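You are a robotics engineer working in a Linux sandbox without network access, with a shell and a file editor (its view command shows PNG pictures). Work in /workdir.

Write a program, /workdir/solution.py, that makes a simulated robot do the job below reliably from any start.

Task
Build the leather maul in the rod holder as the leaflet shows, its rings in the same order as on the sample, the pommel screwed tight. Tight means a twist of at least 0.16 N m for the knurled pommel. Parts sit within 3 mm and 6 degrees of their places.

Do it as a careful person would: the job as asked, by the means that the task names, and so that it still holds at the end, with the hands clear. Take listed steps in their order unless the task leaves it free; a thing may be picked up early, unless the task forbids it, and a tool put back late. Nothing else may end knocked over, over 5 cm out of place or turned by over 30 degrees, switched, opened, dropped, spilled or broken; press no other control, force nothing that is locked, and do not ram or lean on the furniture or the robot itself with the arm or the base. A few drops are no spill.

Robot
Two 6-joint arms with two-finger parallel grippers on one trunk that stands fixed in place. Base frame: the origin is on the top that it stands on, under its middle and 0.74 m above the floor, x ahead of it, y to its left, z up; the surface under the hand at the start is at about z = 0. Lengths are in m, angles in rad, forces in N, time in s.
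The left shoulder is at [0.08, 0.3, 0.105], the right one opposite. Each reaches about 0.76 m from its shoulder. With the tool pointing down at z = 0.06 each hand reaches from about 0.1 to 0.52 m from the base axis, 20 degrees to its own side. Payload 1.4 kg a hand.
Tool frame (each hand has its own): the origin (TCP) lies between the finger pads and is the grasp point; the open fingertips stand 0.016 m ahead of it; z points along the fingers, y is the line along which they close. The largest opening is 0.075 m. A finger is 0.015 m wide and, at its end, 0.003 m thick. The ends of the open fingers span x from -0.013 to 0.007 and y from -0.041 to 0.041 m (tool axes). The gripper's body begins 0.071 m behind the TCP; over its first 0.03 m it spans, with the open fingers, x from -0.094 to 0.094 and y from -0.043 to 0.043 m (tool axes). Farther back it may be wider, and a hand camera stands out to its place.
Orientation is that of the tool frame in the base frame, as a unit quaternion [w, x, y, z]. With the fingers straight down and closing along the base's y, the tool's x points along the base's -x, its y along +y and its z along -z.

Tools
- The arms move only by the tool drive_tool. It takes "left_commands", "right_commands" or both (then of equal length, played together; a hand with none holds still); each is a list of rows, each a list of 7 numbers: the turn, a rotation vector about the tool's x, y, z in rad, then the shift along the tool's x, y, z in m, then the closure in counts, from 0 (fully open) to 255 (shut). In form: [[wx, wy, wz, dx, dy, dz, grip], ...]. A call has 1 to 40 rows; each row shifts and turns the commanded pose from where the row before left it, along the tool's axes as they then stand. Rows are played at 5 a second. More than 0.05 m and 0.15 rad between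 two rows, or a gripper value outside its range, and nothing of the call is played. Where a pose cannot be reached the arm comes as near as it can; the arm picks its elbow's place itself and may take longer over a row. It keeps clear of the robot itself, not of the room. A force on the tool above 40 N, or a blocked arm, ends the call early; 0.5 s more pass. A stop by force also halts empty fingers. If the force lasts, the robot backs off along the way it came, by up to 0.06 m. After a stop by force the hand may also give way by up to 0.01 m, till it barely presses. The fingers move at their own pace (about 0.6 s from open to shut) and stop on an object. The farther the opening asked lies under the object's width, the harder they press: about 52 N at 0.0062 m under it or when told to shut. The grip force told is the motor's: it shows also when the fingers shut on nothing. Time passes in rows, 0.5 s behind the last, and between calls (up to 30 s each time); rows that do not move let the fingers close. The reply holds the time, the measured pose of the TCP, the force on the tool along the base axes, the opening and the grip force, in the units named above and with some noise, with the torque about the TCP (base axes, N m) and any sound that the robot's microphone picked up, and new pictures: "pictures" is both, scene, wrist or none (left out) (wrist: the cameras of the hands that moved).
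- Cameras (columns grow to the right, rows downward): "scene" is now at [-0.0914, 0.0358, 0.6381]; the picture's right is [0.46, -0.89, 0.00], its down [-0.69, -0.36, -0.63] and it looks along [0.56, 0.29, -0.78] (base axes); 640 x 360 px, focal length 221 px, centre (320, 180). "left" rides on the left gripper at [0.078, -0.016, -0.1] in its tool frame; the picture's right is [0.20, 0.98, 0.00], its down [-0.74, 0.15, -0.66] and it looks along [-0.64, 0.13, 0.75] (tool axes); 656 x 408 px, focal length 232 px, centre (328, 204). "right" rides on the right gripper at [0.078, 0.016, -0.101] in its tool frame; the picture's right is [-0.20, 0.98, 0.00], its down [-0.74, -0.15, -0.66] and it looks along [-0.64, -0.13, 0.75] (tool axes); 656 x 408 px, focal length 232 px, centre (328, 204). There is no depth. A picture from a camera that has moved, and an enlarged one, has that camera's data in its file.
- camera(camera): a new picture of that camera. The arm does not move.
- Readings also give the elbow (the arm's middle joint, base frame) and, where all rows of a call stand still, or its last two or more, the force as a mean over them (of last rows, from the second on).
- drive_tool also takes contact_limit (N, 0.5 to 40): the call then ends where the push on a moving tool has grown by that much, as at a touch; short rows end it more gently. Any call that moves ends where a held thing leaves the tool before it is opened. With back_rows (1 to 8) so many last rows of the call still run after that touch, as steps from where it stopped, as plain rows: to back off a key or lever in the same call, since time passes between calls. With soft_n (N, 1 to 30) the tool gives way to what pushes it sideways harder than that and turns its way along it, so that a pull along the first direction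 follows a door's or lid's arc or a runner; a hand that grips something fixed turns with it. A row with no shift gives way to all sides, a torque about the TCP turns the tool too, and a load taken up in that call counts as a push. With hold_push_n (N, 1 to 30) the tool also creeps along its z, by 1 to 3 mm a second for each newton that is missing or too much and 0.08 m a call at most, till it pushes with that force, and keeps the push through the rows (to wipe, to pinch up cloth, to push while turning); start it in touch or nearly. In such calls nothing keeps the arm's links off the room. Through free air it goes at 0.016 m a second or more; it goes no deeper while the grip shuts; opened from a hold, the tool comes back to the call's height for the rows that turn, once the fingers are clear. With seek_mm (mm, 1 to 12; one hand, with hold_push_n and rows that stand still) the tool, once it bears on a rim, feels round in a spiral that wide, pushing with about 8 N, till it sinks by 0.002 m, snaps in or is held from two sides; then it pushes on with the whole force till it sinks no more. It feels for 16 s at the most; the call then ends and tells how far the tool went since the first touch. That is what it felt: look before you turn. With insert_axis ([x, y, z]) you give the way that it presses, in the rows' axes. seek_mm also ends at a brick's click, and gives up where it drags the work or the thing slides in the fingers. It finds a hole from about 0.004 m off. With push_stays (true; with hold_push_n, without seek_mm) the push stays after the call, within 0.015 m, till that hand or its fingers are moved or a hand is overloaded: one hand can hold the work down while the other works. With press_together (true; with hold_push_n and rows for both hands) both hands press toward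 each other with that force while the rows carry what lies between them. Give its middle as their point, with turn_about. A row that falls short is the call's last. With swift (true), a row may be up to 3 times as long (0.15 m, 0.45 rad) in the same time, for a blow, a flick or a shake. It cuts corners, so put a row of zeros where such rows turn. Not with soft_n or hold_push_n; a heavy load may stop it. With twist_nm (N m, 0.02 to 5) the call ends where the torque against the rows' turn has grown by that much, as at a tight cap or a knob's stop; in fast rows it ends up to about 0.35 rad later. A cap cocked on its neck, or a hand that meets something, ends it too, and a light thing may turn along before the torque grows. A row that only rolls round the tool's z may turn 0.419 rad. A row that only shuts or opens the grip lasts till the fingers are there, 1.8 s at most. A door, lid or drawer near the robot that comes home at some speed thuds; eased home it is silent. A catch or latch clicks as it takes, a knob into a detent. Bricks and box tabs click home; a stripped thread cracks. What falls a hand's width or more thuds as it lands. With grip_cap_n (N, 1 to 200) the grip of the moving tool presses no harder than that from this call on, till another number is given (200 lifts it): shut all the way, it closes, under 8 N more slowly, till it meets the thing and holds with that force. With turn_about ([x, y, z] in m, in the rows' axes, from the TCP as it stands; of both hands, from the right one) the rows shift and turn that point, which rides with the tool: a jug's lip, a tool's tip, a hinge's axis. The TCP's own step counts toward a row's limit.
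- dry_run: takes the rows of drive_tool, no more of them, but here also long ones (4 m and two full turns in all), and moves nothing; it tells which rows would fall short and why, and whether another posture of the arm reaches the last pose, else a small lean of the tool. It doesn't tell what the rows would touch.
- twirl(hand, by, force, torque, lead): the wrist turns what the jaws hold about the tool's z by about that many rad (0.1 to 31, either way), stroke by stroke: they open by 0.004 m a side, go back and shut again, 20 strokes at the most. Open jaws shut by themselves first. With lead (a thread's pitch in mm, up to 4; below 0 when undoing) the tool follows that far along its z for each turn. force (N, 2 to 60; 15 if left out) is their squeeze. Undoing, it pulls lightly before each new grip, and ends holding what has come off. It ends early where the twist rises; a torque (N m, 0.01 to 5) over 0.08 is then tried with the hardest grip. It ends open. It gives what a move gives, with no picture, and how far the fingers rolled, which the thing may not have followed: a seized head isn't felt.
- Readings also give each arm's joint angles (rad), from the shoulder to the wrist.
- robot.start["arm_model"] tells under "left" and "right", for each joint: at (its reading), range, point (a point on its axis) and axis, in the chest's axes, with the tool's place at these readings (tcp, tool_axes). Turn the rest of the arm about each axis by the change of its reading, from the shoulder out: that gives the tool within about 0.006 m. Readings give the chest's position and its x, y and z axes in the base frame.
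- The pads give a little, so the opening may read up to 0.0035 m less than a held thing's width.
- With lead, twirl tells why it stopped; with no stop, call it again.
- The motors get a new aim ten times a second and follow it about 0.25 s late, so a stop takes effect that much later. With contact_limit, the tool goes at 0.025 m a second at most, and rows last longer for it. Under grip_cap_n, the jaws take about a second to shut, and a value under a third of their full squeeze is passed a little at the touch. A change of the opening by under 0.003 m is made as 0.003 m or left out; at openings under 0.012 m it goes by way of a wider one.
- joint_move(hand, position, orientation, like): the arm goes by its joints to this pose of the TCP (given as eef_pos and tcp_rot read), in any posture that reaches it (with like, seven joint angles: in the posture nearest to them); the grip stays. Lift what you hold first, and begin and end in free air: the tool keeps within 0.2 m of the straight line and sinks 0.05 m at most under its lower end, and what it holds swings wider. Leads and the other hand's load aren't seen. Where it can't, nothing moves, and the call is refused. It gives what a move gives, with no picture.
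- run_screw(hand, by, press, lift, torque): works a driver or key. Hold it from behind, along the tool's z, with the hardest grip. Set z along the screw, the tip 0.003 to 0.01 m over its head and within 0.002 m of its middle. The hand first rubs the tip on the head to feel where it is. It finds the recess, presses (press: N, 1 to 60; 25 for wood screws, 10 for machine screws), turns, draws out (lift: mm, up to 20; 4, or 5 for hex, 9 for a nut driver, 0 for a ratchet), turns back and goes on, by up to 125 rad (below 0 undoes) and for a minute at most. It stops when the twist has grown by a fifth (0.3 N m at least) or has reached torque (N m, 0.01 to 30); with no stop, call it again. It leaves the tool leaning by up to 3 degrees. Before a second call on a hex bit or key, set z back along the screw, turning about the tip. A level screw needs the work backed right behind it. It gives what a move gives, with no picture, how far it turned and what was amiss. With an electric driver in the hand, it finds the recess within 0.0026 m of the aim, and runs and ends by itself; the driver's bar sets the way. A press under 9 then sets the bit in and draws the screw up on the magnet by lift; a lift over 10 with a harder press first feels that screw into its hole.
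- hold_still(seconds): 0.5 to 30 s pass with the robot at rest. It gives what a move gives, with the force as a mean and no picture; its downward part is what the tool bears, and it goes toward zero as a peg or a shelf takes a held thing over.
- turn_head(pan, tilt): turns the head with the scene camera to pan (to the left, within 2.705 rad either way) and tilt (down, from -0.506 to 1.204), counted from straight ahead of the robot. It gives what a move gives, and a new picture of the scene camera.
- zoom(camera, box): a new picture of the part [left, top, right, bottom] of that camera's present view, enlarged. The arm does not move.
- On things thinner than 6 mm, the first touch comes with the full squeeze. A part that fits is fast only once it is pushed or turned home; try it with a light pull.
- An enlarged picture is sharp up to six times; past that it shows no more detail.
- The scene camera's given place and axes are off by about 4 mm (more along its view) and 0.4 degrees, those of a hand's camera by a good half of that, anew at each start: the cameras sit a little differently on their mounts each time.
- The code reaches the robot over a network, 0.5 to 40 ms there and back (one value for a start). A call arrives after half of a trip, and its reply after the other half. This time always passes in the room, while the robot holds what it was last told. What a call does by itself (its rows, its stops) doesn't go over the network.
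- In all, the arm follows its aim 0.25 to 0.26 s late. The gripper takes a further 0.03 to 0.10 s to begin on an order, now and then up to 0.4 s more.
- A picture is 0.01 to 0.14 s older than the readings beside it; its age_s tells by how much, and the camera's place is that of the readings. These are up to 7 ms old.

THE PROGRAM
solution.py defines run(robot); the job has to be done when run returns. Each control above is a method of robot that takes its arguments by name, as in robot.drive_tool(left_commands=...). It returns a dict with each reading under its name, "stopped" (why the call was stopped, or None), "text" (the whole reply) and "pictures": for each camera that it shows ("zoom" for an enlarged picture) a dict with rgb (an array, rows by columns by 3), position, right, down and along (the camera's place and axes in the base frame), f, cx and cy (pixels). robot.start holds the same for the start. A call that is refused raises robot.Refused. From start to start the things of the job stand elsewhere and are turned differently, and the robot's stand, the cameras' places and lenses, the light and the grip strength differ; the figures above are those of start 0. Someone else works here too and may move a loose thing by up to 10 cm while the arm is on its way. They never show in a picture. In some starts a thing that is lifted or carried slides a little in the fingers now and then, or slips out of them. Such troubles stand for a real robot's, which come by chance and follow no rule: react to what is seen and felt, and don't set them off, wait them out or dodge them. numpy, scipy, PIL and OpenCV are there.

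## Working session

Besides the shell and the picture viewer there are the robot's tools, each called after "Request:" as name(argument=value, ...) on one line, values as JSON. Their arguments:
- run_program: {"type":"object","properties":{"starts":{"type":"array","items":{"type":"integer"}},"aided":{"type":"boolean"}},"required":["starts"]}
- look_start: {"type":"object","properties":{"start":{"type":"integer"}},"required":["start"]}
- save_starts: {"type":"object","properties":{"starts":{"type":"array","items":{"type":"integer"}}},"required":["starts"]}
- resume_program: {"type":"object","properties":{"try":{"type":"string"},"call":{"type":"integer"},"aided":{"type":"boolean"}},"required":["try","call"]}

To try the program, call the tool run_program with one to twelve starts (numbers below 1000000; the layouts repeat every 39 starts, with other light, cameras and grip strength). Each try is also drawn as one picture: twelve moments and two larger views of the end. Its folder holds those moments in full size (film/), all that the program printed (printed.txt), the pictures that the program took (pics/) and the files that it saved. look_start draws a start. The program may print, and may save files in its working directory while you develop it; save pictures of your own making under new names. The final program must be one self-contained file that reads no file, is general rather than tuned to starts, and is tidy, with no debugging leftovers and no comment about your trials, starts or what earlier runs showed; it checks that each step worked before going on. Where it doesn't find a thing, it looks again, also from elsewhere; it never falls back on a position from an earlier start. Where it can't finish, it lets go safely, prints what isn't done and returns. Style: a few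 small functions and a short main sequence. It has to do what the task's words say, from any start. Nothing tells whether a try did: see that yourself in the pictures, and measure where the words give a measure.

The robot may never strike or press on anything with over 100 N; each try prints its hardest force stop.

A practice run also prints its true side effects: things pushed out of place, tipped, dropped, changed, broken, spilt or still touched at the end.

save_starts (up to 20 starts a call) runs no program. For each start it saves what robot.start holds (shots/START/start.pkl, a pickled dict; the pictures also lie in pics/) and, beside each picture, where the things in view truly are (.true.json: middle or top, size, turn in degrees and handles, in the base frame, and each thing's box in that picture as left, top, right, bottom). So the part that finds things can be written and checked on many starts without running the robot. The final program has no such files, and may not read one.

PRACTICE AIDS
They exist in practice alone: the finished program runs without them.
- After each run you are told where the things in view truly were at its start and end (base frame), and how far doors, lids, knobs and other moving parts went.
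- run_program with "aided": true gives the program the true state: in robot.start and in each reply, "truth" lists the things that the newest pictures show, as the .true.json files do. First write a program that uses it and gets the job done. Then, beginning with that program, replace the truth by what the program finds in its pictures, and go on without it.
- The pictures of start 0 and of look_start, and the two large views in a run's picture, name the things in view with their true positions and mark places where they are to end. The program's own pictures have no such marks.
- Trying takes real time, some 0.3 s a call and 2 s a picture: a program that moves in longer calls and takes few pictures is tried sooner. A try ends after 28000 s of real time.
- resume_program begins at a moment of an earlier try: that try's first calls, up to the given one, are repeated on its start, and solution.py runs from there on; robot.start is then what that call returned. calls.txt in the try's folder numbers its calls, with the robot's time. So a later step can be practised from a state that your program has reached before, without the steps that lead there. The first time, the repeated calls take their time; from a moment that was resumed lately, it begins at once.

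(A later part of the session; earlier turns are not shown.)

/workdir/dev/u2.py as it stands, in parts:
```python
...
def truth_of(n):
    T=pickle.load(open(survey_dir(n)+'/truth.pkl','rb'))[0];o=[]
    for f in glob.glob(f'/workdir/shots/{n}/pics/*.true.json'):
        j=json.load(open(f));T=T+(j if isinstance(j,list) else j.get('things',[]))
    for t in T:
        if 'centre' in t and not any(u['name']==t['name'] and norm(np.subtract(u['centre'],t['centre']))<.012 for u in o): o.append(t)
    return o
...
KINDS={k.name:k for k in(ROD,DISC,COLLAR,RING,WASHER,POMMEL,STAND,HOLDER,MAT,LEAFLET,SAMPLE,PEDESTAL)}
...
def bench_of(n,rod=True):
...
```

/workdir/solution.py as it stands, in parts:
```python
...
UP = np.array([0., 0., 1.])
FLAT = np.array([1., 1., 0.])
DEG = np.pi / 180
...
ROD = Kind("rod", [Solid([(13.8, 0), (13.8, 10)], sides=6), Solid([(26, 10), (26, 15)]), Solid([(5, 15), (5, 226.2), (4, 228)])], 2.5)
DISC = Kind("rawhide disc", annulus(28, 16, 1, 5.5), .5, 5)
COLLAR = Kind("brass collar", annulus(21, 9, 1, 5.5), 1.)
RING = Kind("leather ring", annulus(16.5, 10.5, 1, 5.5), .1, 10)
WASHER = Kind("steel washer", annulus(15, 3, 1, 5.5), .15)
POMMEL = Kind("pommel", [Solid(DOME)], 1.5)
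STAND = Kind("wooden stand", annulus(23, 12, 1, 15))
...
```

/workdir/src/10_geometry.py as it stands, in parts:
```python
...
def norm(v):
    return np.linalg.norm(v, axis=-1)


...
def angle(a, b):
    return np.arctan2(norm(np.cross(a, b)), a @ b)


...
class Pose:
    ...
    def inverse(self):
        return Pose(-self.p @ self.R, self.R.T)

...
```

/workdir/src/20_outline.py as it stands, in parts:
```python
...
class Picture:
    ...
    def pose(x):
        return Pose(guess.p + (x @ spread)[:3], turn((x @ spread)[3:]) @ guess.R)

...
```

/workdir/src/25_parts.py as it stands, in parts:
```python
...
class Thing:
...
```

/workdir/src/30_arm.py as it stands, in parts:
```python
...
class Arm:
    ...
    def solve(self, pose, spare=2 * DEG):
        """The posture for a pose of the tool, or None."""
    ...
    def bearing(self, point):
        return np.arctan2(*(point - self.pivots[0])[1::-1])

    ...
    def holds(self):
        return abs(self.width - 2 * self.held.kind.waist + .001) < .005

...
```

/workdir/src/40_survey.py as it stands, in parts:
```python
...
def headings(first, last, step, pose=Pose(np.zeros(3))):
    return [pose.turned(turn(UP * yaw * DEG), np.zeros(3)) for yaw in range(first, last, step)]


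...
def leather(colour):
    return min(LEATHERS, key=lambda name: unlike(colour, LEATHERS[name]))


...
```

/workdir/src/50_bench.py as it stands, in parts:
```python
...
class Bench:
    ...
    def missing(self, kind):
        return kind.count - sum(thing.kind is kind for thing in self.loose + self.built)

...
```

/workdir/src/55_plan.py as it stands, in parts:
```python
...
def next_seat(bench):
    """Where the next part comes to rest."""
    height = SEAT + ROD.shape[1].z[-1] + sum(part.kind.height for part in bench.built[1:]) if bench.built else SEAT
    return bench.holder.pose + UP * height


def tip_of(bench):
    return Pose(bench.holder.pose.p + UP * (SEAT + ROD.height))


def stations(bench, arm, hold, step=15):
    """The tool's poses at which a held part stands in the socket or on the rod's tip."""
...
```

```bash
cd /workdir && cat src/50_bench.py src/55_plan.py
```

```text
# ---------------------------------------------------------------- what stands where, and ways round it

class Bench:
    """Both arms and all that is known to stand round them."""

    def __init__(self, robot):
        self.robot, self.arms = robot, [Arm(robot, hand) for hand in ("left", "right")]
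        self.fixed, self.loose, self.built = [], [], []

    def other(self, arm):
        return self.arms[arm is self.arms[0]]

    def survey(self):
        """Looks at the whole bench from the head, with the arms out of the way."""
        pictures = photograph(self.robot)
        self.wide, view = pictures[0], overhead(pictures)
        self.wood = np.median(view.rgb[550:700, 700:1000], (0, 1))
        scan = Scan(view, self.wood)
        if not self.fixed:
            self.top = find_top(scan)
            self.blind(scan)
            fixtures = find_fixtures(scan, self.top)
            self.holder, self.sample = fixtures[:2]
            self.fixed = [self.top, *fixtures, *find_room(self.top, self.holder), POST, *PLATES]
        self.loose = []
        self.take_stock(scan, [DISC, COLLAR, RING, WASHER, POMMEL, STAND, ROD])

    def blind(self, scan):
        """Wipes what is not loose from a scan."""
        corners = self.top.corners[:4]
        scan.open &= scan.patch(np.vstack([corners, corners + [.3, 0, 0]]))
        for arm in self.arms:
            scan.wipe_arm(arm)
        for thing in [POST, *PLATES, *self.built, *(thing for thing in self.fixed if thing.kind in (SAMPLE, LEAFLET))]:
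            scan.wipe(thing)

    def take_stock(self, scan, kinds):
        """Adds the things in a scan that are still missing."""
        self.blind(scan)
        kinds = [kind for kind in kinds if self.missing(kind)]
        seen = find_round(scan, self.fixed, [kind for kind in kinds if kind is not ROD])
        for thing in seen + (find_rod(scan, self.fixed) if ROD in kinds else []):
            apart = thing.kind is ROD or all(norm(thing.middle - other.middle) > .03 for other in self.loose)
            if self.missing(thing.kind) and apart:
                self.loose.append(thing)

    def missing(self, kind):
        return kind.count - sum(thing.kind is kind for thing in self.loose + self.built)

    def gaps(self, arm, qs, opening, held, things):
        """For some postures, how far the arm stays from each thing, and last from itself."""
        points, radii, links = arm.body(qs, opening, held)
        gaps = [(thing.distance(points[:, links > 0]) - radii[links > 0]).min(1) for thing in things]
        near, far = links < 2, links > 2
        own = norm(points[:, near, None] - points[:, None, far]) - radii[near, None] - radii[far]
        wrist = ((points[:, links == 4][:, 0] - arm.pivots[0]) * circle((np.atleast_2d(qs)[:, 0]) * arm.axes[0, 2])).sum(1)
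        return np.array(gaps + [np.minimum(own.min((1, 2)) + .005, wrist - .055)])

    def obstacles(self, arm, parked=False):
        """All that an arm must keep off, with the other arm as it stands or as it would be parked."""
        other = self.other(arm)
        points, radii, _ = other.body(PARKED if parked else other.q, other.opening)
        return self.fixed + self.loose + self.built + [Balls(points[0][radii > .012], radii[radii > .012])]

    def clear(self, arm, postures, things):
        """Whether a way through some postures keeps a margin, which may shrink toward its ends."""
        qs = np.vstack([np.linspace(a, b, int(span(a, b) / .02) + 2) for a, b in zip(postures, postures[1:])])
        gaps = self.gaps(arm, qs, max(arm.opening, arm.width), arm.held, things)
        along = np.r_[0, np.cumsum(span(qs[1:], qs[:-1]))]
        ramps = np.minimum(gaps[:, :1] + .12 * along, gaps[:, -1:] + .12 * (along[-1] - along))
        return (gaps >= np.minimum(ramps - .003, .025)).all()

    def route(self, arm, goal, things):
        """Postures that lead to a goal: straight, or by way of one or two others."""
        if self.clear(arm, [arm.q, goal], things):
            return [goal]
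        random = np.random.default_rng(0)
        ways = arm.q + np.sort(random.random((600, 2, 1)), 1) * (goal - arm.q)
        ways += random.normal(size=(600, 2, 6)) * [.3, .4, .4, .4, .3, .4] * random.random((600, 1, 1)) * 1.5
        ways[:300, 1] = ways[:300, 0]
        ways = ways.clip(arm.range[:, 0] + .06, arm.range[:, 1] - .06)
        free = self.gaps(arm, ways.reshape(-1, 6), max(arm.opening, arm.width), arm.held, things).min(0) > .025
        ways = [[arm.q, *way, goal] for way in ways[free.reshape(-1, 2).all(1)]] + [[arm.q, PARKED, PARKED, goal]]
        ways.sort(key=lambda way: sum(map(span, way, way[1:])))
        return next((way[1:] for way in ways if self.clear(arm, way, things)), None)

    def travel(self, arm, goal):
        """Moves an arm to a posture; the other one gives way if need be."""
        if goal is None:
            raise Trouble("a pose is out of reach")
        if span(arm.q, goal) < .03 and goal is PARKED:
            return
        things = self.obstacles(arm)
        crowded = self.gaps(arm, goal, WIDEST, arm.held, things[-1:])[0, 0] < .03
        way = None if crowded else self.route(arm, goal, things)
        if way is None and goal is not PARKED:
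            self.travel(self.other(arm), PARKED)
            way = self.route(arm, goal, self.obstacles(arm))
        if way is None:
            raise Trouble(f"the {arm.hand} arm has no free way")
        arm.drive([pose for a, b in zip([arm.q] + way, way) if span(a, b) for pose in arm.sweep(a, b)])
        arm.bear(arm.held.kind.weight if arm.held else 0)

    def reaches(self, arm, place, hold, lifts, opening, things, carried=False, step=15):
        """The tool's poses round a place's axis at which it holds a thing there, with their costs, the best first."""
        poses = [place @ spin @ hold.pose.inverse for spin in headings(0, 360, step)]
        found = [(pose, [arm.solve(pose + UP * lift, 4 * DEG) for lift in lifts]) for pose in poses if arm.solve(pose + UP * lifts[0]) is not None]
        found = [(pose, qs) for pose, qs in found if all(q is not None for q in qs)]
        if not found:
            return []
        qs = np.array([qs for _, qs in found])
        gaps = self.gaps(arm, qs.reshape(-1, 6), opening, hold if carried else None, things).reshape(-1, *qs.shape[:2]).min(2)
        below = [isinstance(thing, Thing) and thing.corners[:, 2].max() < place.p[2] + .002 for thing in things] + [False]
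        room = gaps[~np.array(below)].min(0)
        strain = (((qs - arm.range.mean(1)) / np.ptp(arm.range, axis=1) * 2) ** 4)[..., 1:].sum(2).max(1)
        costs = strain + 2 * (1 - room / .02).clip(0) ** 2 + .2 * abs(qs[:, 0, 5])
        return sorted(((cost, pose) for cost, (pose, _), gap in zip(costs, found, gaps.min(0)) if gap > 0), key=lambda pair: pair[0])


@dataclass(eq=False)
class Balls:
    middles: np.ndarray
    radii: np.ndarray

    def distance(self, points):
        return (distance.cdist(points.reshape(-1, 3), self.middles) - self.radii).min(1).reshape(points.shape[:-1])


def span(a, b):
    """About how far the hand goes between two postures."""
    return norm((b - a) * [.45, .45, .35, .25, .2, .12])


# ---------------------------------------------------------------- choosing a hand and a grip

SEAT = .021
HOVER = .055
PROTRUSION = .066
CORNER = np.array([.008, 0, .016])
BITES = {DISC: (2, 6), COLLAR: (0, 2), RING: (0, 3), WASHER: (-4, -2), POMMEL: (4, 8)}


def holds(kind):
    """Ways to hold a kind of part, as its pose in the tool's frame, with their costs."""
    if kind is ROD:
        for lean, height in itertools.product((66, 74, 82, 92, 105, 120), (.072, .09, .055, .11)):
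            R = pointing(0, lean * DEG)
            yield abs(height - .072) * 20 + abs(lean - 66) / 30, Thing(kind, Pose(UP * height - R @ [0, 0, .004], R).inverse)
        return
    for lean, bite in itertools.product((35, 29, 40, 45, 15, 0, -15, -30), BITES[kind]):
        R = pointing(0, lean * DEG)
        corner = np.array([-.002 * np.sign(lean), 0, bite * MM])
        yield abs(lean - 35) / 15 + (bite != BITES[kind][0]), Thing(kind, Pose(corner - R @ (CORNER * [np.sign(lean), 0, 1]), R).inverse)


def gape(kind):
    return min(2 * kind.waist + .026, WIDEST)


def next_seat(bench):
    """Where the next part comes to rest."""
    height = SEAT + ROD.shape[1].z[-1] + sum(part.kind.height for part in bench.built[1:]) if bench.built else SEAT
    return bench.holder.pose + UP * height


def tip_of(bench):
    return Pose(bench.holder.pose.p + UP * (SEAT + ROD.height))


def stations(bench, arm, hold, step=15):
    """The tool's poses at which a held part stands in the socket or on the rod's tip."""
    things = [thing for thing in bench.obstacles(arm, parked=True) if thing not in bench.built[:1]]
    if hold.kind is ROD:
        return bench.reaches(arm, next_seat(bench), hold, (0, HOVER), gape(ROD), things, step=step)
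    depth = min(tip_of(bench).p[2] - next_seat(bench).p[2] - .01, PROTRUSION - .01)
    return bench.reaches(arm, tip_of(bench), hold, (0, .04, -depth), gape(hold.kind), things, step=step)


def picks(bench, part, ways):
    """Ways (cost, arm, hold) to hold a part, each with the best pose of the tool to pick it up so; the best first."""
    found = []
    for cost, arm, hold in ways:
        things = [thing for thing in bench.obstacles(arm, parked=True) if thing is not part]
        if norm((part.pose.p - arm.pivots[0]) * FLAT) < .75:
            options = bench.reaches(arm, part.pose, hold, (.004, .025, HOVER), gape(part.kind), things)
            found += [(cost + extra, arm, hold, pose) for extra, pose in options[:1]]
    return sorted(found, key=lambda pick: pick[0])


def serving(bench, kind):
    """The ways (cost, arm, hold) in which a kind of part can be brought to its place."""
    least = 5 if kind in (ROD, POMMEL) else 1
    ways = [(cost, arm, hold, stations(bench, arm, hold)) for arm in bench.arms for cost, hold in holds(kind)]
    return [(cost + found[least - 1][0], arm, hold) for cost, arm, hold, found in ways if len(found) >= least]


def free_places(bench, kind, near):
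    """Free, level places to lay a part down, beginning with those that some arms reach best."""
    spots = np.mgrid[.12:.5:.035, -.6:.7:.035, 0:1].reshape(3, -1).T
    spots[:, 2] = ground(bench.fixed, spots)
    middle = Pose(-UP * .07 * (kind is ROD))
    attitudes = [Pose(pose.p * UP + (pose.R @ middle.p) * FLAT, pose.R) for pose in lying((.026, .015), (.005, .226), 30)] if kind is ROD else [middle]
    spots = sorted(spots, key=lambda spot: sum((norm((spot - arm.pivots[0]) * FLAT) - .33) ** 2 for arm in near))
    for spot, attitude in itertools.product(spots, attitudes):
        thing = Thing(kind, attitude + spot)
        line = thing.pose @ np.linspace(0, UP * kind.height, 12)
        rim = line[::3, None] + circle(np.arange(8) * np.pi / 4) * (kind.radius + .012)
        others = [other for other in bench.fixed + bench.loose + bench.built if other.corners[:, 2].max() > spot[2] + MM]
        if np.ptp(ground(bench.fixed, rim)) == 0 and min(other.distance(line).min() for other in others) > kind.radius + .025:
            yield thing


def set_downs(bench, arm, hold, then):
    """Places and tool poses to lay a held part down, from where it can be picked up in one of some ways."""
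    things = bench.obstacles(arm, parked=True)
    for thing in itertools.islice(free_places(bench, hold.kind, {arm, *(way[1] for way in then[:1])}), 150):
        options = bench.reaches(arm, thing.pose, hold, (.004, HOVER), gape(hold.kind), things)
        if options and (not then or picks(bench, thing, then[:6])):
            yield thing, options[0][1]


def watch_posture(bench, arm):
    """A posture from which an arm's camera sees the rod's tip from the side of the other hand."""
    tip, things = tip_of(bench).p, bench.obstacles(arm)
    across = (tip - bench.other(arm).pivots[0]) * FLAT
    options = []
    for swing, radius in itertools.product(range(-60, 61, 15), (.2, .25, .3)):
        place = arm.pivots[0] * FLAT + radius * circle(arm.bearing(tip) + swing * DEG) + UP * .32
        sight = (tip - place) * FLAT
        q = arm.solve(Pose(place, pointing(np.arctan2(sight[1], sight[0]), 50 * DEG)), 4 * DEG)
        if q is not None and norm(sight) > .17 and bench.gaps(arm, q, WIDEST, None, things[:-1]).min() > .025:
            options.append((abs(unit(sight) @ unit(across)) + 2 * norm(sight) + 2 * radius + abs(swing) / 200, q))
    return min(options, key=lambda pair: pair[0])[1] if options else None
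```

```bash
cd /workdir/dev && cat u2.py f1.py dbg.py all.sh; ls /tmp/*.pkl | head -100
```

```text
import sys,json,glob,pickle,os
sys.path.insert(0,'/workdir/dev')
for f in sorted(glob.glob('/workdir/src/[0-8]*.py')): exec(compile(open(f).read(),f,'exec'))
np.set_printoptions(precision=2,suppress=True,linewidth=170)
def loadpic(f):
    p=json.load(open(f[:-4]+'.json'));p['rgb']=cv2.imread(f)[:,:,::-1].copy();o=Picture(p);o.file=f;return o
def onplane(pic,uv,z):
    d=pic.ray(np.array(uv,float));return pic.pose.p+d*(z-pic.pose.p[2])/d[2]
def canvas(pic,g=1.3): return np.clip(pic.rgb[:,:,::-1]*g,0,255).astype('u1').copy()
def draw(im,pic,shape,pose,covers=()):
    P,t=outline(pic,shape,pose,covers)
    if len(P)==0: return im
    at=pic.project(pose@P);off,cl=nearest_edges(cv2.GaussianBlur(pic.lab,(0,0),1),at,t,2)
    for u,o,c in zip(at,off,cl): cv2.circle(im,tuple(int(v) for v in u),1,(0,255,0) if c>.3 and abs(o)<1.2 else (0,0,255),-1)
    return im
def grid(ims,cols,scale=1,out='/tmp/m.png'):
    h=max(i.shape[0] for i in ims);w=max(i.shape[1] for i in ims)
    M=np.zeros((h*((len(ims)+cols-1)//cols),w*cols,3),'u1')
    for k,i in enumerate(ims): M[k//cols*h:k//cols*h+i.shape[0],k%cols*w:k%cols*w+i.shape[1]]=i
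    cv2.imwrite(out,cv2.resize(M,None,fx=scale,fy=scale,interpolation=cv2.INTER_AREA if scale<1 else cv2.INTER_CUBIC))
class Stub:
    def __init__(s,n):
        s.start=pickle.load(open(f'/workdir/shots/{n}/start.pkl','rb'))
def arms_of(n):
    r=Stub(n);return [Arm(r,h) for h in('left','right')]
def survey_dir(n): return (glob.glob(f'/workdir/runs/029_start{156+n}')+glob.glob(f'/workdir/runs/0[12][0129]_start{117+n}')+glob.glob(f'/workdir/runs/018_start{n}'))[0]
def tiles_of(n): return [loadpic(f) for f in sorted(glob.glob(survey_dir(n)+'/pics/*zoom.png'))]
def truth_of(n):
    T=pickle.load(open(survey_dir(n)+'/truth.pkl','rb'))[0];o=[]
    for f in glob.glob(f'/workdir/shots/{n}/pics/*.true.json'):
        j=json.load(open(f));T=T+(j if isinstance(j,list) else j.get('things',[]))
    for t in T:
        if 'centre' in t and not any(u['name']==t['name'] and norm(np.subtract(u['centre'],t['centre']))<.012 for u in o): o.append(t)
    return o
def wide_of(n): return loadpic(sorted(glob.glob(survey_dir(n)+'/pics/*scene.png'))[-1])
def view_of(n,_c={}):
    if not _c: _c.update(pickle.load(open('/tmp/views.pkl','rb')))
    return Picture(_c[n])
def crop(im,u,r=70,s=1.5,text=''):
    u=np.array(u).astype(int)+r;c=cv2.resize(cv2.copyMakeBorder(im,r,r,r,r,0)[max(u[1]-r,0):u[1]+r,max(u[0]-r,0):u[0]+r],None,fx=s,fy=s)
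    cv2.putText(c,text,(2,14),0,.45,(255,255,0),1);return c
def scan_of(n):
    v=view_of(n);return Scan(v,np.median(v.rgb[550:700,700:1000],(0,1)).astype('f4'))
def parked_arms(n):
    A=arms_of(n)
    for a,q in zip(A,pickle.load(open(survey_dir(n)+'/truth.pkl','rb'))[1]): a.q=q;a.pose=a.told=a.forward(q)
    return A
KINDS={k.name:k for k in(ROD,DISC,COLLAR,RING,WASHER,POMMEL,STAND,HOLDER,MAT,LEAFLET,SAMPLE,PEDESTAL)}
def saved(n):
    T,far=pickle.load(open(f'/tmp/fix{n}.pkl','rb'));return [Thing(KINDS[k],Pose(p,R),c,q) for k,p,R,q,c in T],far
def bench_of(n,rod=True):
    b=Bench(Stub(n));T,far=saved(n)
    for a in b.arms: a.q=PARKED.copy();a.pose=a.told=a.forward(a.q)
    b.top=box('bench',far-[.9,1.16,.1],far);b.holder,b.sample=T[:2];fx=[t for t in T if t.colour is None]
    b.fixed=[b.top,*fx,*find_room(b.top,b.holder),POST,*PLATES]
    for t in T:
        if t.colour is not None and b.missing(t.kind): b.loose.append(t)
    if rod and n!=31: b.loose.append(Thing(ROD,Pose(*pickle.load(open(f'/tmp/rod{n}.pkl','rb')))))
    return b
from u2 import *
import time
for n in map(int,sys.argv[1:]):
    t0=time.time();b=bench_of(n);o=['H%s'%b.holder.pose.p[:2]]
    o+=[''.join('-' if watch_posture(b,a) is None else 'w' for a in b.arms)]
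    for kind in(ROD,DISC,COLLAR,RING,WASHER,POMMEL):
        ways=sorted(serving(b,kind),key=lambda w:w[0]);s=kind.name[-3:]+':'
        if not ways: o.append(s+'NOSERVE');continue
        for part in [p for p in b.loose if p.kind is kind]:
            P=picks(b,part,ways)
            if P: s+=P[0][1].hand[0]
            else:
                P=picks(b,part,[(c,a,h) for a in b.arms for c,h in holds(kind)]);b.loose.remove(part)
                ok=any(next(set_downs(b,a,h,ways),None) for c,a,h,p in P[:4]);b.loose.append(part)
                s+=P[0][1].hand[0].upper() if ok else '(%s %s %d)'%('noplace' if P else 'nopick',part.pose.p,angle(part.pose.axis,UP)/DEG)
            b.loose.remove(part)
            if kind is not POMMEL: b.built.append(Thing(kind,next_seat(b)))
        if not b.built: b.built.append(Thing(ROD,next_seat(b)))
        o.append(s)
    print(n,*o,'%.0fs'%(time.time()-t0),flush=True)


np.set_printoptions(precision=2, suppress=True, linewidth=170)
def notes(r): return [l for l in r["text"].split("\n") if not l.startswith(("left_","right_","chest","head","time","left joints","right joints"))]
def thing(T,n): return [(t['centre']) for t in T if n in t['name']]
_N=[0]
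def show(pic,*items):
    im=np.clip(pic.rgb[:,:,::-1]*1.3,0,255).astype('u1').copy();lab=cv2.GaussianBlur(pic.lab,(0,0),1)
    for shape,pose,*covers in items:
        P,t=outline(pic,shape,pose,covers)
        if len(P)==0: continue
        at=pic.project(pose@P);off,cl=nearest_edges(lab,at,t,2)
        for u,o,c in zip(at,off,cl): cv2.circle(im,tuple(int(v) for v in u),1,(0,255,0) if c>.3 and abs(o)<1.2 else (0,0,255),-1)
    _N[0]+=1;cv2.imwrite('dbg%03d.jpg'%_N[0],im);return _N[0]
def resumed(robot):
    robot.start.setdefault('pictures',{})
    for h in('left','right'):
        if h not in robot.start['pictures']: robot.start['pictures'][h]=robot.camera(camera=h)['pictures'][h]
export OMP_NUM_THREADS=1; (python $1 $(seq 0 19) > /tmp/a.txt 2>&1 &  python $1 $(seq 20 38) > /tmp/b.txt 2>&1; wait); cat /tmp/a.txt /tmp/b.txt | tr -s ' ' | tr -d ',' | sed 's/\b0\././g'
/tmp/fix0.pkl
/tmp/fix1.pkl
/tmp/fix10.pkl
/tmp/fix11.pkl
/tmp/fix12.pkl
/tmp/fix13.pkl
/tmp/fix14.pkl
/tmp/fix15.pkl
/tmp/fix16.pkl
/tmp/fix17.pkl
/tmp/fix18.pkl
/tmp/fix19.pkl
/tmp/fix2.pkl
/tmp/fix20.pkl
/tmp/fix21.pkl
/tmp/fix22.pkl
/tmp/fix23.pkl
/tmp/fix24.pkl
/tmp/fix25.pkl
/tmp/fix26.pkl
/tmp/fix27.pkl
/tmp/fix28.pkl
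/tmp/fix29.pkl
/tmp/fix3.pkl
/tmp/fix30.pkl
/tmp/fix31.pkl
/tmp/fix32.pkl
/tmp/fix33.pkl
/tmp/fix34.pkl
/tmp/fix35.pkl
/tmp/fix36.pkl
/tmp/fix37.pkl
/tmp/fix38.pkl
/tmp/fix4.pkl
/tmp/fix5.pkl
/tmp/fix6.pkl
/tmp/fix7.pkl
/tmp/fix8.pkl
/tmp/fix9.pkl
/tmp/rod0.pkl
/tmp/rod1.pkl
/tmp/rod10.pkl
/tmp/rod11.pkl
/tmp/rod12.pkl
/tmp/rod13.pkl
/tmp/rod14.pkl
/tmp/rod15.pkl
/tmp/rod16.pkl
/tmp/rod17.pkl
/tmp/rod18.pkl
/tmp/rod19.pkl
/tmp/rod2.pkl
/tmp/rod20.pkl
/tmp/rod21.pkl
/tmp/rod22.pkl
/tmp/rod23.pkl
/tmp/rod24.pkl
/tmp/rod25.pkl
/tmp/rod26.pkl
/tmp/rod27.pkl
/tmp/rod28.pkl
/tmp/rod29.pkl
/tmp/rod3.pkl
/tmp/rod30.pkl
/tmp/rod31.pkl
/tmp/rod32.pkl
/tmp/rod33.pkl
/tmp/rod34.pkl
/tmp/rod35.pkl
/tmp/rod36.pkl
/tmp/rod37.pkl
/tmp/rod38.pkl
/tmp/rod4.pkl
/tmp/rod5.pkl
/tmp/rod6.pkl
/tmp/rod7.pkl
/tmp/rod8.pkl
/tmp/rod9.pkl
/tmp/views.pkl
```

```bash
cd /workdir/dev && cat s3.py p1.py c2.py e6.py
```

```text
import pickle
def rise(arm):
    steps = [(0, .15, 5), (0, .215, 21), (0, .3, 42)] if arm.hand == "left" else [(0, .125, 25), (.05, .2, 38), (.07, .3, 45)]
    poses = [Pose(arm.pose.p * FLAT + [-back, 0, height], pointing(0, lean * DEG)) for back, height, lean in steps]
    return poses + arm.sweep(arm.solve(poses[-1]), PARKED)
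def run(robot):
    arms=[Arm(robot,h) for h in('left','right')]
    T=list(robot.start['truth'])
    for a in arms: a.drive(rise(a))
    r=robot.turn_head(pan=0.,tilt=1.0);view=Picture(r['pictures']['scene']);T+=r['truth']
    for x in(.15,.46):
        for y in(.52,.175,-.175,-.52):
            P=np.array([x,y,0]);k=(view.pose.inverse@P)[2]*1050/view.f
            half=view.size/k/2;m=np.clip(view.project(P),half,view.size-half)
            T+=robot.zoom(camera='scene',box=np.r_[m-half,m+half].tolist())['truth']
    H=np.array([t['centre'] for t in T if t['name']=='rod holder'][0]);enlarge(robot,'scene',view,view.project(H+[.28,.29,.14]),min(6,1300/view.f))
    pickle.dump((T,[a.q for a in arms]),open('truth.pkl','wb'))
def run(robot):
    resumed(robot)
    a=Arm(robot,'left');a.jump(a.pose);a.bear(0);b=Arm(robot,'right')
    tip=Pose(np.array([.31,.157,.249]));S=POMMEL.shape
    h=b.bearing(tip.p);R=pointing(h,50*DEG);b.jump(Pose(np.array([.06,-.3,.32])+.2*circle(h),R));print(b.q/DEG)
    d=Pose(np.array([.136,.109,0.]))
    pic=a.look(d.p,4);d,q=fit(pic,S,d,.005,.04);print(d.p*1e3,d.axis,q)
    R=align(UP,d.axis)@pointing(a.bearing(d.p)+35*DEG,36*DEG)
    g=Pose(d@[0,0,.014]-R@[0,0,.006],R)
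    a.nudge(g,np.zeros(3),[.0015,.0015,.001,.03,.03,.05])
    fing=lambda:([Fingers(a.width,held.p[1])],a.pose)
    held=a.pose.inverse@d
    for i in range(3):
        pic=a.look(d@[0,0,.012],3.5);d,q=fit(pic,S,d,.003,.03,covers=[fing()]);show(pic,(S,d,fing()));held=a.pose.inverse@d;print('in hand',held.p*1e3,held.axis,q,a.width)
        if i==0: a.jaws(0,grip_cap_n=200);held.p[1]=0
        if i==1: a.drive([a.told+[0,0,.06]]);d=a.pose@held
    print(a.drive(a.sweep(a.q,a.solve(Pose(np.array([.2,.1,.32]),pointing(a.bearing(d.p)+35*DEG,40*DEG))))),a.width)
    Rp=pointing(a.bearing(tip.p)+30*DEG,36*DEG)
    def goal(dz,psi=0):
        R=turn(tip.axis*psi)@align(Rp@held.axis,tip.axis)@Rp
        return Pose(tip@[0,0,dz]-R@held.p,R)
    side=None
    def look(s,k=3.5):
        nonlocal tip,held,side
        pic=a.look(a.pose@held.p,k)
        p,q=fit(pic,S,a.pose@held,.002,.03,covers=[fing()]);held=a.pose.inverse@p
        tip,q2=fit(pic,TIP,tip,s,s*8,covers=[(S,p)]);n=show(pic,(S,p,fing()),(TIP,tip,(S,p)))
        f=unit(a.pose.axis*FLAT);B=np.array([f,np.cross(UP,f),UP])
        print(n,'own  fwd,left,up',B@(tip.inverse@p.p)*1e3,'tilt',B@np.cross(tip.axis,p.axis)/DEG,'q %.2f %.2f'%(q,q2),'tip',tip.p*1e3,tip.axis,held.p*1e3)
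        pic2=b.look((side or tip).p,6 if side else 4)
        if side is None: side,q2=fit(pic2,TIP,tip,.012,.05)
        M=side@tip.inverse;F=(fing()[0],M@a.pose)
        p2,q=fit(pic2,S,M@p,.003,.04,covers=[F])
        side,q2=fit(pic2,TIP,side,.002,.01,covers=[(S,p2)]);n=show(pic2,(S,p2,F),(TIP,side,(S,p2)))
        d1,d2=tip.inverse@p.p,side.inverse@p2.p
        W=[np.eye(3)-.97*np.outer(v,v) for v in(unit(tip.p-pic.pose.p),unit(side.p-pic2.pose.p))]
        d=np.linalg.solve(W[0]+W[1],W[0]@d1+W[1]@d2)
        print(n,'side fwd,left,up',B@d2*1e3,'tilt',B@np.cross(side.axis,p2.axis)/DEG,'q %.2f %.2f'%(q,q2),'tip',side.p*1e3,side.axis,'both',B@d*1e3)
        tip=tip+tip.R@(d1-d);side=side+side.R@(d2-d)
        assert a.width>.02
    print(a.drive([goal(.04)]),a.width);look(.006,2.5);a.bear(1.5)
    a.nudge(goal(.012),held.p,[.002,.002,.003,.02,.02,.05]);look(.002)
    for i in range(2):
        a.nudge(goal(.003),held.p,[.0004,.0004,.001,.02,.02,.1]);look(.001)
    t0=tip
    a.nudge(goal(-.004),held.p,[.0004,.0004,.001,.05,.05,.1],1);look(.001);print(notes(a.reply))
    a.drive([a.told+[0,0,-.008]],.004);look(.001);print(notes(a.reply))
    for s in range(6):
        c=a.told@held.p;s0=a.told;z0=(a.pose@held.p)[2];R0=a.pose.R
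        r=a.drive([s0.turned(turn(-t0.axis*k*6*DEG),c) for k in range(1,11)])
        T=a.reply['truth'];print(s,'turned',turn_vector(a.pose.R@R0.T)/DEG,a.reply['left_ft_force'],a.reply['left_torque'],thing(T,'maul rod'),thing(T,'pommel'),notes(a.reply),'dz',((a.pose@held.p)[2]-z0)*1e3,'off',(a.pose@held.p-t0.p)*1e3);look(.003)
        z=(t0.inverse@(a.pose@held.p))[2]
        a.jaws(.06);look(.004);print(thing(a.reply['truth'],'pommel'))
        tip=t0
        a.drive([goal(z,-k*6*DEG) for k in range(10,-1,-1)]);a.bear(0)
        a.nudge(goal(z),held.p,[.002,.002,.002,.03,.03,.1]);look(.004)
        a.jaws(0,grip_cap_n=25);a.drive([a.told+[0,0,-.005]])
from u2 import *
import re
fs=sorted(glob.glob('/workdir/runs/028_start4/pics/*zoom.png'))
L,R=arms_of(4);S=POMMEL.shape
rows={}
for l in open('/workdir/runs/028_start4/printed.txt'):
    m=re.match(r'(\d+) own',l)
    if m:
        v=[np.array(x.split(),float) for x in re.findall(r'\[([^\]]*)\]',l)];rows[int(m.group(1))]=v
side=None;ims=[]
for i in range(8,40,2):
    o,s=loadpic(fs[i]),loadpic(fs[i+1]);v=rows[i]
    tool=o.pose@L.mount.inverse;tip=Pose(v[2]*MM,align(UP,unit(v[3])))
    p=Pose(tool@(v[4]*MM),tip.R);w=.06 if i>=18 and i%6!=4 else .0338
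    F=[Fingers(w,.002)]
    p,q=fit(o,S,p,.001,.02,covers=[(F,tool)]);tip,q2=fit(o,TIP,tip,.001,.01,covers=[(S,p)])
    if side is None:
        side=Pose(s.pose.p+unit(np.array([.358,.174,.24])-s.pose.p)*norm(tip.p-s.pose.p),align(UP,unit(np.array([.09,.06,1]))))
    M=side@tip.inverse
    side,q3=fit(s,TIP,side,leeway(side.p-s.pose.p,0,.003),.02,covers=[(S,M@p)])
    M=side@tip.inverse
    p2,q4=fit(s,S,M@p,leeway(M.R@(tip.p-o.pose.p),.002,.0002),.015,covers=[(F,M@tool)])
    f=unit(tool.axis*FLAT);B=np.array([f,np.cross(UP,f),UP])
    print(i,'own',B@(tip.inverse@p.p)*1e3,'side',B@(side.inverse@p2.p)*1e3,'tilt',B@np.cross(side.axis,p2.axis)/DEG,np.round([q,q2,q3,q4],2),side.p*1e3)
    if i in(12,14,16,18,20,22):
        im=draw(draw(canvas(s),s,S,p2,[(F,M@tool)]),s,TIP,side,[(S,p2)]);u=s.project(side.p).astype(int);ims.append(im[u[1]-90:u[1]+90,u[0]-100:u[0]+100])
grid(ims,3,2.2)
def rod_in(robot,L,H,rod):
    g=rod*[1,1,0]+[0,0,.072];Rg=radial(L,g,60,-15);h=Rg[:,2]*[1,1,0];h/=np.linalg.norm(h)
    jgo(L,g-h*.06+[0,0,.1],Rg);jgo(L,g-h*.06,Rg)
    L.go(g,Rg);print(nudge(L,g,Rg,[.002,.002,.002,.02,.02,.03]))
    r=grip(L,255);print(L.w,L.F)
    L.go(L.cp+[0,0,.09]);load(L,2.5)
    pic=wrist(L,L.p-[0,0,.05],2.2);best=(0,)
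    for yaw in(0,15,30,45):
        im=dbg(pic);p,R,q=fit(pic,ROD,L.p-[0,0,.072],rotv([0,0,d2r(yaw)]),spread(.005,.06,.1),draw=im)
        print(yaw,p,np.degrees(logm(R)),q)
        if q>best[0]: best=q,p,R,im
    put(best[3]);hp,hR=L.R.T@(best[1]-L.p),L.R.T@best[2]
    p=H+[0,0,.1];Rp=radial(L,p,60,14)
    jgo(L,p+[0,0,.03],Rp);load(L,2.5)
    Hp,HR=H.copy(),np.eye(3)
    def goal(dz):
        Rr=min((HR@rotv([0,0,k*np.pi/3]) for k in range(6)),key=lambda M:np.linalg.norm(logm(M@(L.R@hR).T)))
        R=Rr@hR.T;return Hp+HR[:,2]*dz-R@hp,R
    for i,(dz,tol) in enumerate([(.015,.002),(.005,.0006),(.003,.0004),(.003,.0004)]):
        print('nudge',nudge(L,*goal(dz),[tol,tol,.0015,.02,.02,.02],hp,say=i==1))
        pic=wrist(L,L.p-[0,0,.06],2.);im=dbg(pic)
        p,R,q=fit(pic,ROD,L.p+L.R@hp,L.R@hR,spread(.0005,.01,.01),draw=im);hp,hR=L.R.T@(p-L.p),L.R.T@R
        Hp,HR,q2=fit(pic,HOLDER,Hp,HR,spread(.006,.05,.05) if i==0 else spread(.002,.01,.01),covers=[(ROD,p,R)],draw=im);put(im)
        print('rel',HR.T@(p-Hp)*1e3,np.degrees(logm(HR.T@R)),q,q2,'H',Hp*1e3,np.degrees(logm(HR)),thing(L.last['truth'],'maul rod')[0]['centre'])
    return hp,hR,Hp,HR
def run(robot):
    robot=Log(robot)
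    L,R=Arm(robot,'left'),Arm(robot,'right')
    T=robot.start['truth'];H=np.array(thing(T,'rod holder')[0]['centre']);H[2]=.032
    rod=np.array(thing(T,'maul rod')[0]['centre'])
    rise(L);rise(R)
    hp,hR,Hp,HR=rod_in(robot,L,H,rod)
    def rel(): return HR.T@(L.p+L.R@hp-Hp)*1e3
    r=play(L,still(L,3),hold_push_n=5,seek_mm=3,insert_axis=[float(v) for v in -hR[:,2]]);print(rel(),L.F,r['time'],thing(r['truth'],'maul rod'))
    wrist(L,L.p-[0,0,.06],2.)
    r=grip(L,0);print(thing(r['truth'],'maul rod'));wrist(L,L.p-[0,0,.06],2.)
    robot.save()
```

View /workdir/start0/pics/000_scene.png

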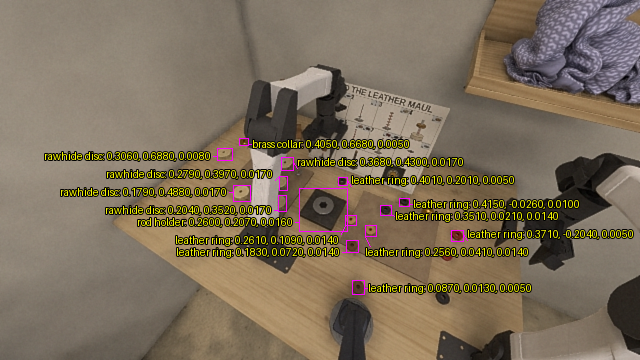

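```bash
cd /workdir/dev && cat > f2.py <<'E'
from u2 import *
for n in map(int,sys.argv[1:]):
    b=bench_of(n)
    b.loose=[]
    b.built=[Thing(ROD,next_seat(b))]
    for kind in(DISC,COLLAR,RING,WASHER):
        for k in range(kind.count): b.built.append(Thing(kind,next_seat(b)))
    print(n,b.holder.pose.p,next_seat(b).p)
    for arm in b.arms:
        print(arm.hand,np.round(arm.range.T/DEG))
        for c,h in holds(POMMEL):
            if h.pose.p is None: continue
            st=stations(b,arm,h,step=10)
            lean=angle(h.pose.inverse.axis,-UP)/DEG
            free=[p for p in [tip_of(b)@s@h.pose.inverse for s in headings(0,360,10)] if arm.solve(p) is not None]
            hd=lambda P:sorted(int(round(((np.arctan2(p.R[1,1],p.R[0,1])-np.pi/2-arm.bearing(tip_of(b).p))/DEG+180)%360-180)) for p in P)
            if c<2.1 and free: print('  lean %.0f cost %.1f'%(lean,c),hd([p for _,p in st]),'| ik',hd(free)[0],hd(free)[-1])
E
python f2.py 0 1 3 4
```

```text
0 [0.26 0.22 0.  ] [0.26 0.22 0.23]
left [[-148.  -88.    2.  -88.    2. -118.]
 [ 173.  118.  175.   88.  178.  118.]]
  lean 35 cost 0.0 [] | ik -28 32
  lean 35 cost 1.0 [] | ik -28 32
  lean 29 cost 0.4 [] | ik -18 22
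  lean 29 cost 1.4 [] | ik -18 12
  lean 40 cost 0.3 [-18, -8, 2, 12] | ik -38 32
  lean 40 cost 1.3 [-8, 2, 12] | ik -38 32
  lean 45 cost 0.7 [-18, -8, 2, 12, 22] | ik -38 32
  lean 45 cost 1.7 [-18, -8, 2, 12, 22] | ik -38 32
right [[-148.  -88.    2.  -88.    2. -118.]
 [ 173.  118.  175.   88.  178.  118.]]
1 [ 0.31 -0.14  0.  ] [ 0.31 -0.14  0.23]
left [[-148.  -88.    2.  -88.    2. -118.]
 [ 173.  118.  175.   88.  178.  118.]]
  lean 45 cost 0.7 [] | ik -20 20
  lean 45 cost 1.7 [] | ik -20 20
right [[-148.  -88.    2.  -88.    2. -118.]
 [ 173.  118.  175.   88.  178.  118.]]
  lean 35 cost 0.0 [-12, -2, 8] | ik -42 38
  lean 35 cost 1.0 [-2, 8] | ik -42 38
  lean 29 cost 0.4 [] | ik -32 28
  lean 29 cost 1.4 [] | ik -22 28
  lean 40 cost 0.3 [-32, -22, -12, -2, 8, 18, 28] | ik -42 48
  lean 40 cost 1.3 [-22, -12, -2, 8, 18, 28] | ik -42 48
  lean 45 cost 0.7 [-32, -22, -12, -2, 8, 18, 28, 38] | ik -52 48
  lean 45 cost 1.7 [-32, -22, -12, -2, 8, 18, 28, 38] | ik -52 48
3 [0.31 0.11 0.  ] [0.31 0.11 0.23]
left [[-148.  -88.    2.  -88.    2. -118.]
 [ 173.  118.  175.   88.  178.  118.]]
  lean 35 cost 0.0 [-13, -3, 7, 17] | ik -43 37
  lean 35 cost 1.0 [-3, 7] | ik -43 37
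  lean 29 cost 0.4 [] | ik -33 27
  lean 29 cost 1.4 [] | ik -23 27
  lean 40 cost 0.3 [-33, -23, -13, -3, 7, 17, 27] | ik -43 47
  lean 40 cost 1.3 [-23, -13, -3, 7, 17, 27] | ik -43 47
  lean 45 cost 0.7 [-33, -23, -13, -3, 7, 17, 27, 37] | ik -53 47
  lean 45 cost 1.7 [-33, -23, -13, -3, 7, 17, 27, 37] | ik -53 47
right [[-148.  -88.    2.  -88.    2. -118.]
 [ 173.  118.  175.   88.  178.  118.]]
  lean 40 cost 0.3 [] | ik -18 22
  lean 40 cost 1.3 [] | ik -18 12
  lean 45 cost 0.7 [] | ik -38 32
  lean 45 cost 1.7 [] | ik -28 32
4 [0.32 0.16 0.  ] [0.32 0.16 0.23]
left [[-148.  -88.    2.  -88.    2. -118.]
 [ 173.  118.  175.   88.  178.  118.]]
  lean 35 cost 0.0 [-12, -2, 8] | ik -42 38
  lean 35 cost 1.0 [-2, 8] | ik -42 38
  lean 29 cost 0.4 [] | ik -32 28
  lean 29 cost 1.4 [] | ik -22 28
  lean 40 cost 0.3 [-22, -12, -2, 8, 18, 28] | ik -42 48
  lean 40 cost 1.3 [-22, -12, -2, 8, 18, 28] | ik -42 48
  lean 45 cost 0.7 [-32, -22, -12, -2, 8, 18, 28, 38] | ik -52 48
  lean 45 cost 1.7 [-32, -22, -12, -2, 8, 18, 28] | ik -42 48
right [[-148.  -88.    2.  -88.    2. -118.]
 [ 173.  118.  175.   88.  178.  118.]]
```

```bash
cd /workdir/dev && cat > f3.py <<'E'
from u2 import *
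from collections import Counter
for n in map(int,sys.argv[1:]):
    b=bench_of(n);T=truth_of(n);o=[]
    for t in T:
        if t['name'] in KINDS and KINDS[t['name']] in(DISC,COLLAR,RING,WASHER,POMMEL) and t['centre'][2]<.045:
            if not any(p.kind.name==t['name'] and norm((p.middle-t['centre'])*FLAT)<.015 for p in b.loose): o.append((t['name'][-6:],np.round(t['centre'],2).tolist()))
    C=Counter(leather(p.colour) for p in b.loose if p.kind is RING)
    print(n,'miss',[k.name[-4:]+str(b.missing(k)) for k in(DISC,COLLAR,RING,WASHER,POMMEL) if b.missing(k)],'low',[(p.kind.name[-4:],round(p.quality,2)) for p in b.loose if p.quality<.55 and p.kind is not STAND],o,''.join(str(C[k]) for k in LEATHERS))
E
sh all.sh f3.py | tr -d "'"
```

```text
0 miss [] low [] [(e disc [.31 .69 .01]) (collar [.4 .67 .0])] 4222
1 miss [] low [] [] 4222
2 miss [] low [(mmel .42)] [(e disc [.49 .64 .01])] 4222
3 miss [] low [] [] 4222
4 miss [disc1 llar1] low [] [(e disc [.12 .42 .01]) (e disc [.39 .67 .01]) (collar [.46 .45 .01])] 4222
5 miss [] low [] [] 4222
6 miss [disc1] low [] [(e disc [.14 .38 .01])] 4222
7 miss [] low [(ring .5)] [] 4222
8 miss [] low [] [] 4222
9 miss [] low [(disc .51)] [] 4222
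10 miss [] low [(mmel .47)] [] 4222
11 miss [] low [(mmel .5)] [] 4222
12 miss [] low [] [] 4222
13 miss [disc1] low [] [(e disc [.15 .39 .01])] 4222
14 miss [] low [(mmel .54) (ring np.float32(.35))] [(r ring [.15 -.3 .0])] 3223
15 miss [] low [(mmel .45)] [(e disc [.28 .62 .01]) (e disc [.52 .55 .01]) (collar [.38 .63 .0])] 4222
16 miss [] low [] [] 4222
17 miss [] low [(mmel .43)] [] 4222
18 miss [] low [] [(r ring [.48 -.15 .0])] 4222
19 miss [] low [(mmel .48)] [] 4222
20 miss [] low [(mmel .47)] [] 4222
21 miss [] low [(mmel .49)] [] 4222
22 miss [mmel1] low [(ring np.float32(.35))] [] 4213
23 miss [] low [(mmel .54) (disc .54)] [] 4222
24 miss [] low [] [] 4222
25 miss [ring1] low [] [] 3222
26 miss [] low [] [] 4222
27 miss [] low [(disc .51) (mmel .47)] [] 4222
28 miss [] low [] [] 4222
29 miss [] low [] [] 4222
30 miss [] low [(mmel .54) (ring np.float32(.42))] [(r ring [.46 -.56 .0]) (r ring [.49 -.45 .0]) (r ring [.41 -.42 .01]) (r ring [.14 -.38 .0])] 3223
31 miss [llar1] low [] [(collar [.13 .4 .0])] 4222
32 miss [] low [(mmel .51)] [] 4222
33 miss [] low [(mmel .52)] [] 4222
34 miss [] low [] [] 4222
35 miss [] low [] [] 4222
36 miss [disc1] low [] [(e disc [.04 .45 .01])] 4222
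37 miss [] low [] [] 4222
38 miss [] low [(mmel .44)] [] 4222
```

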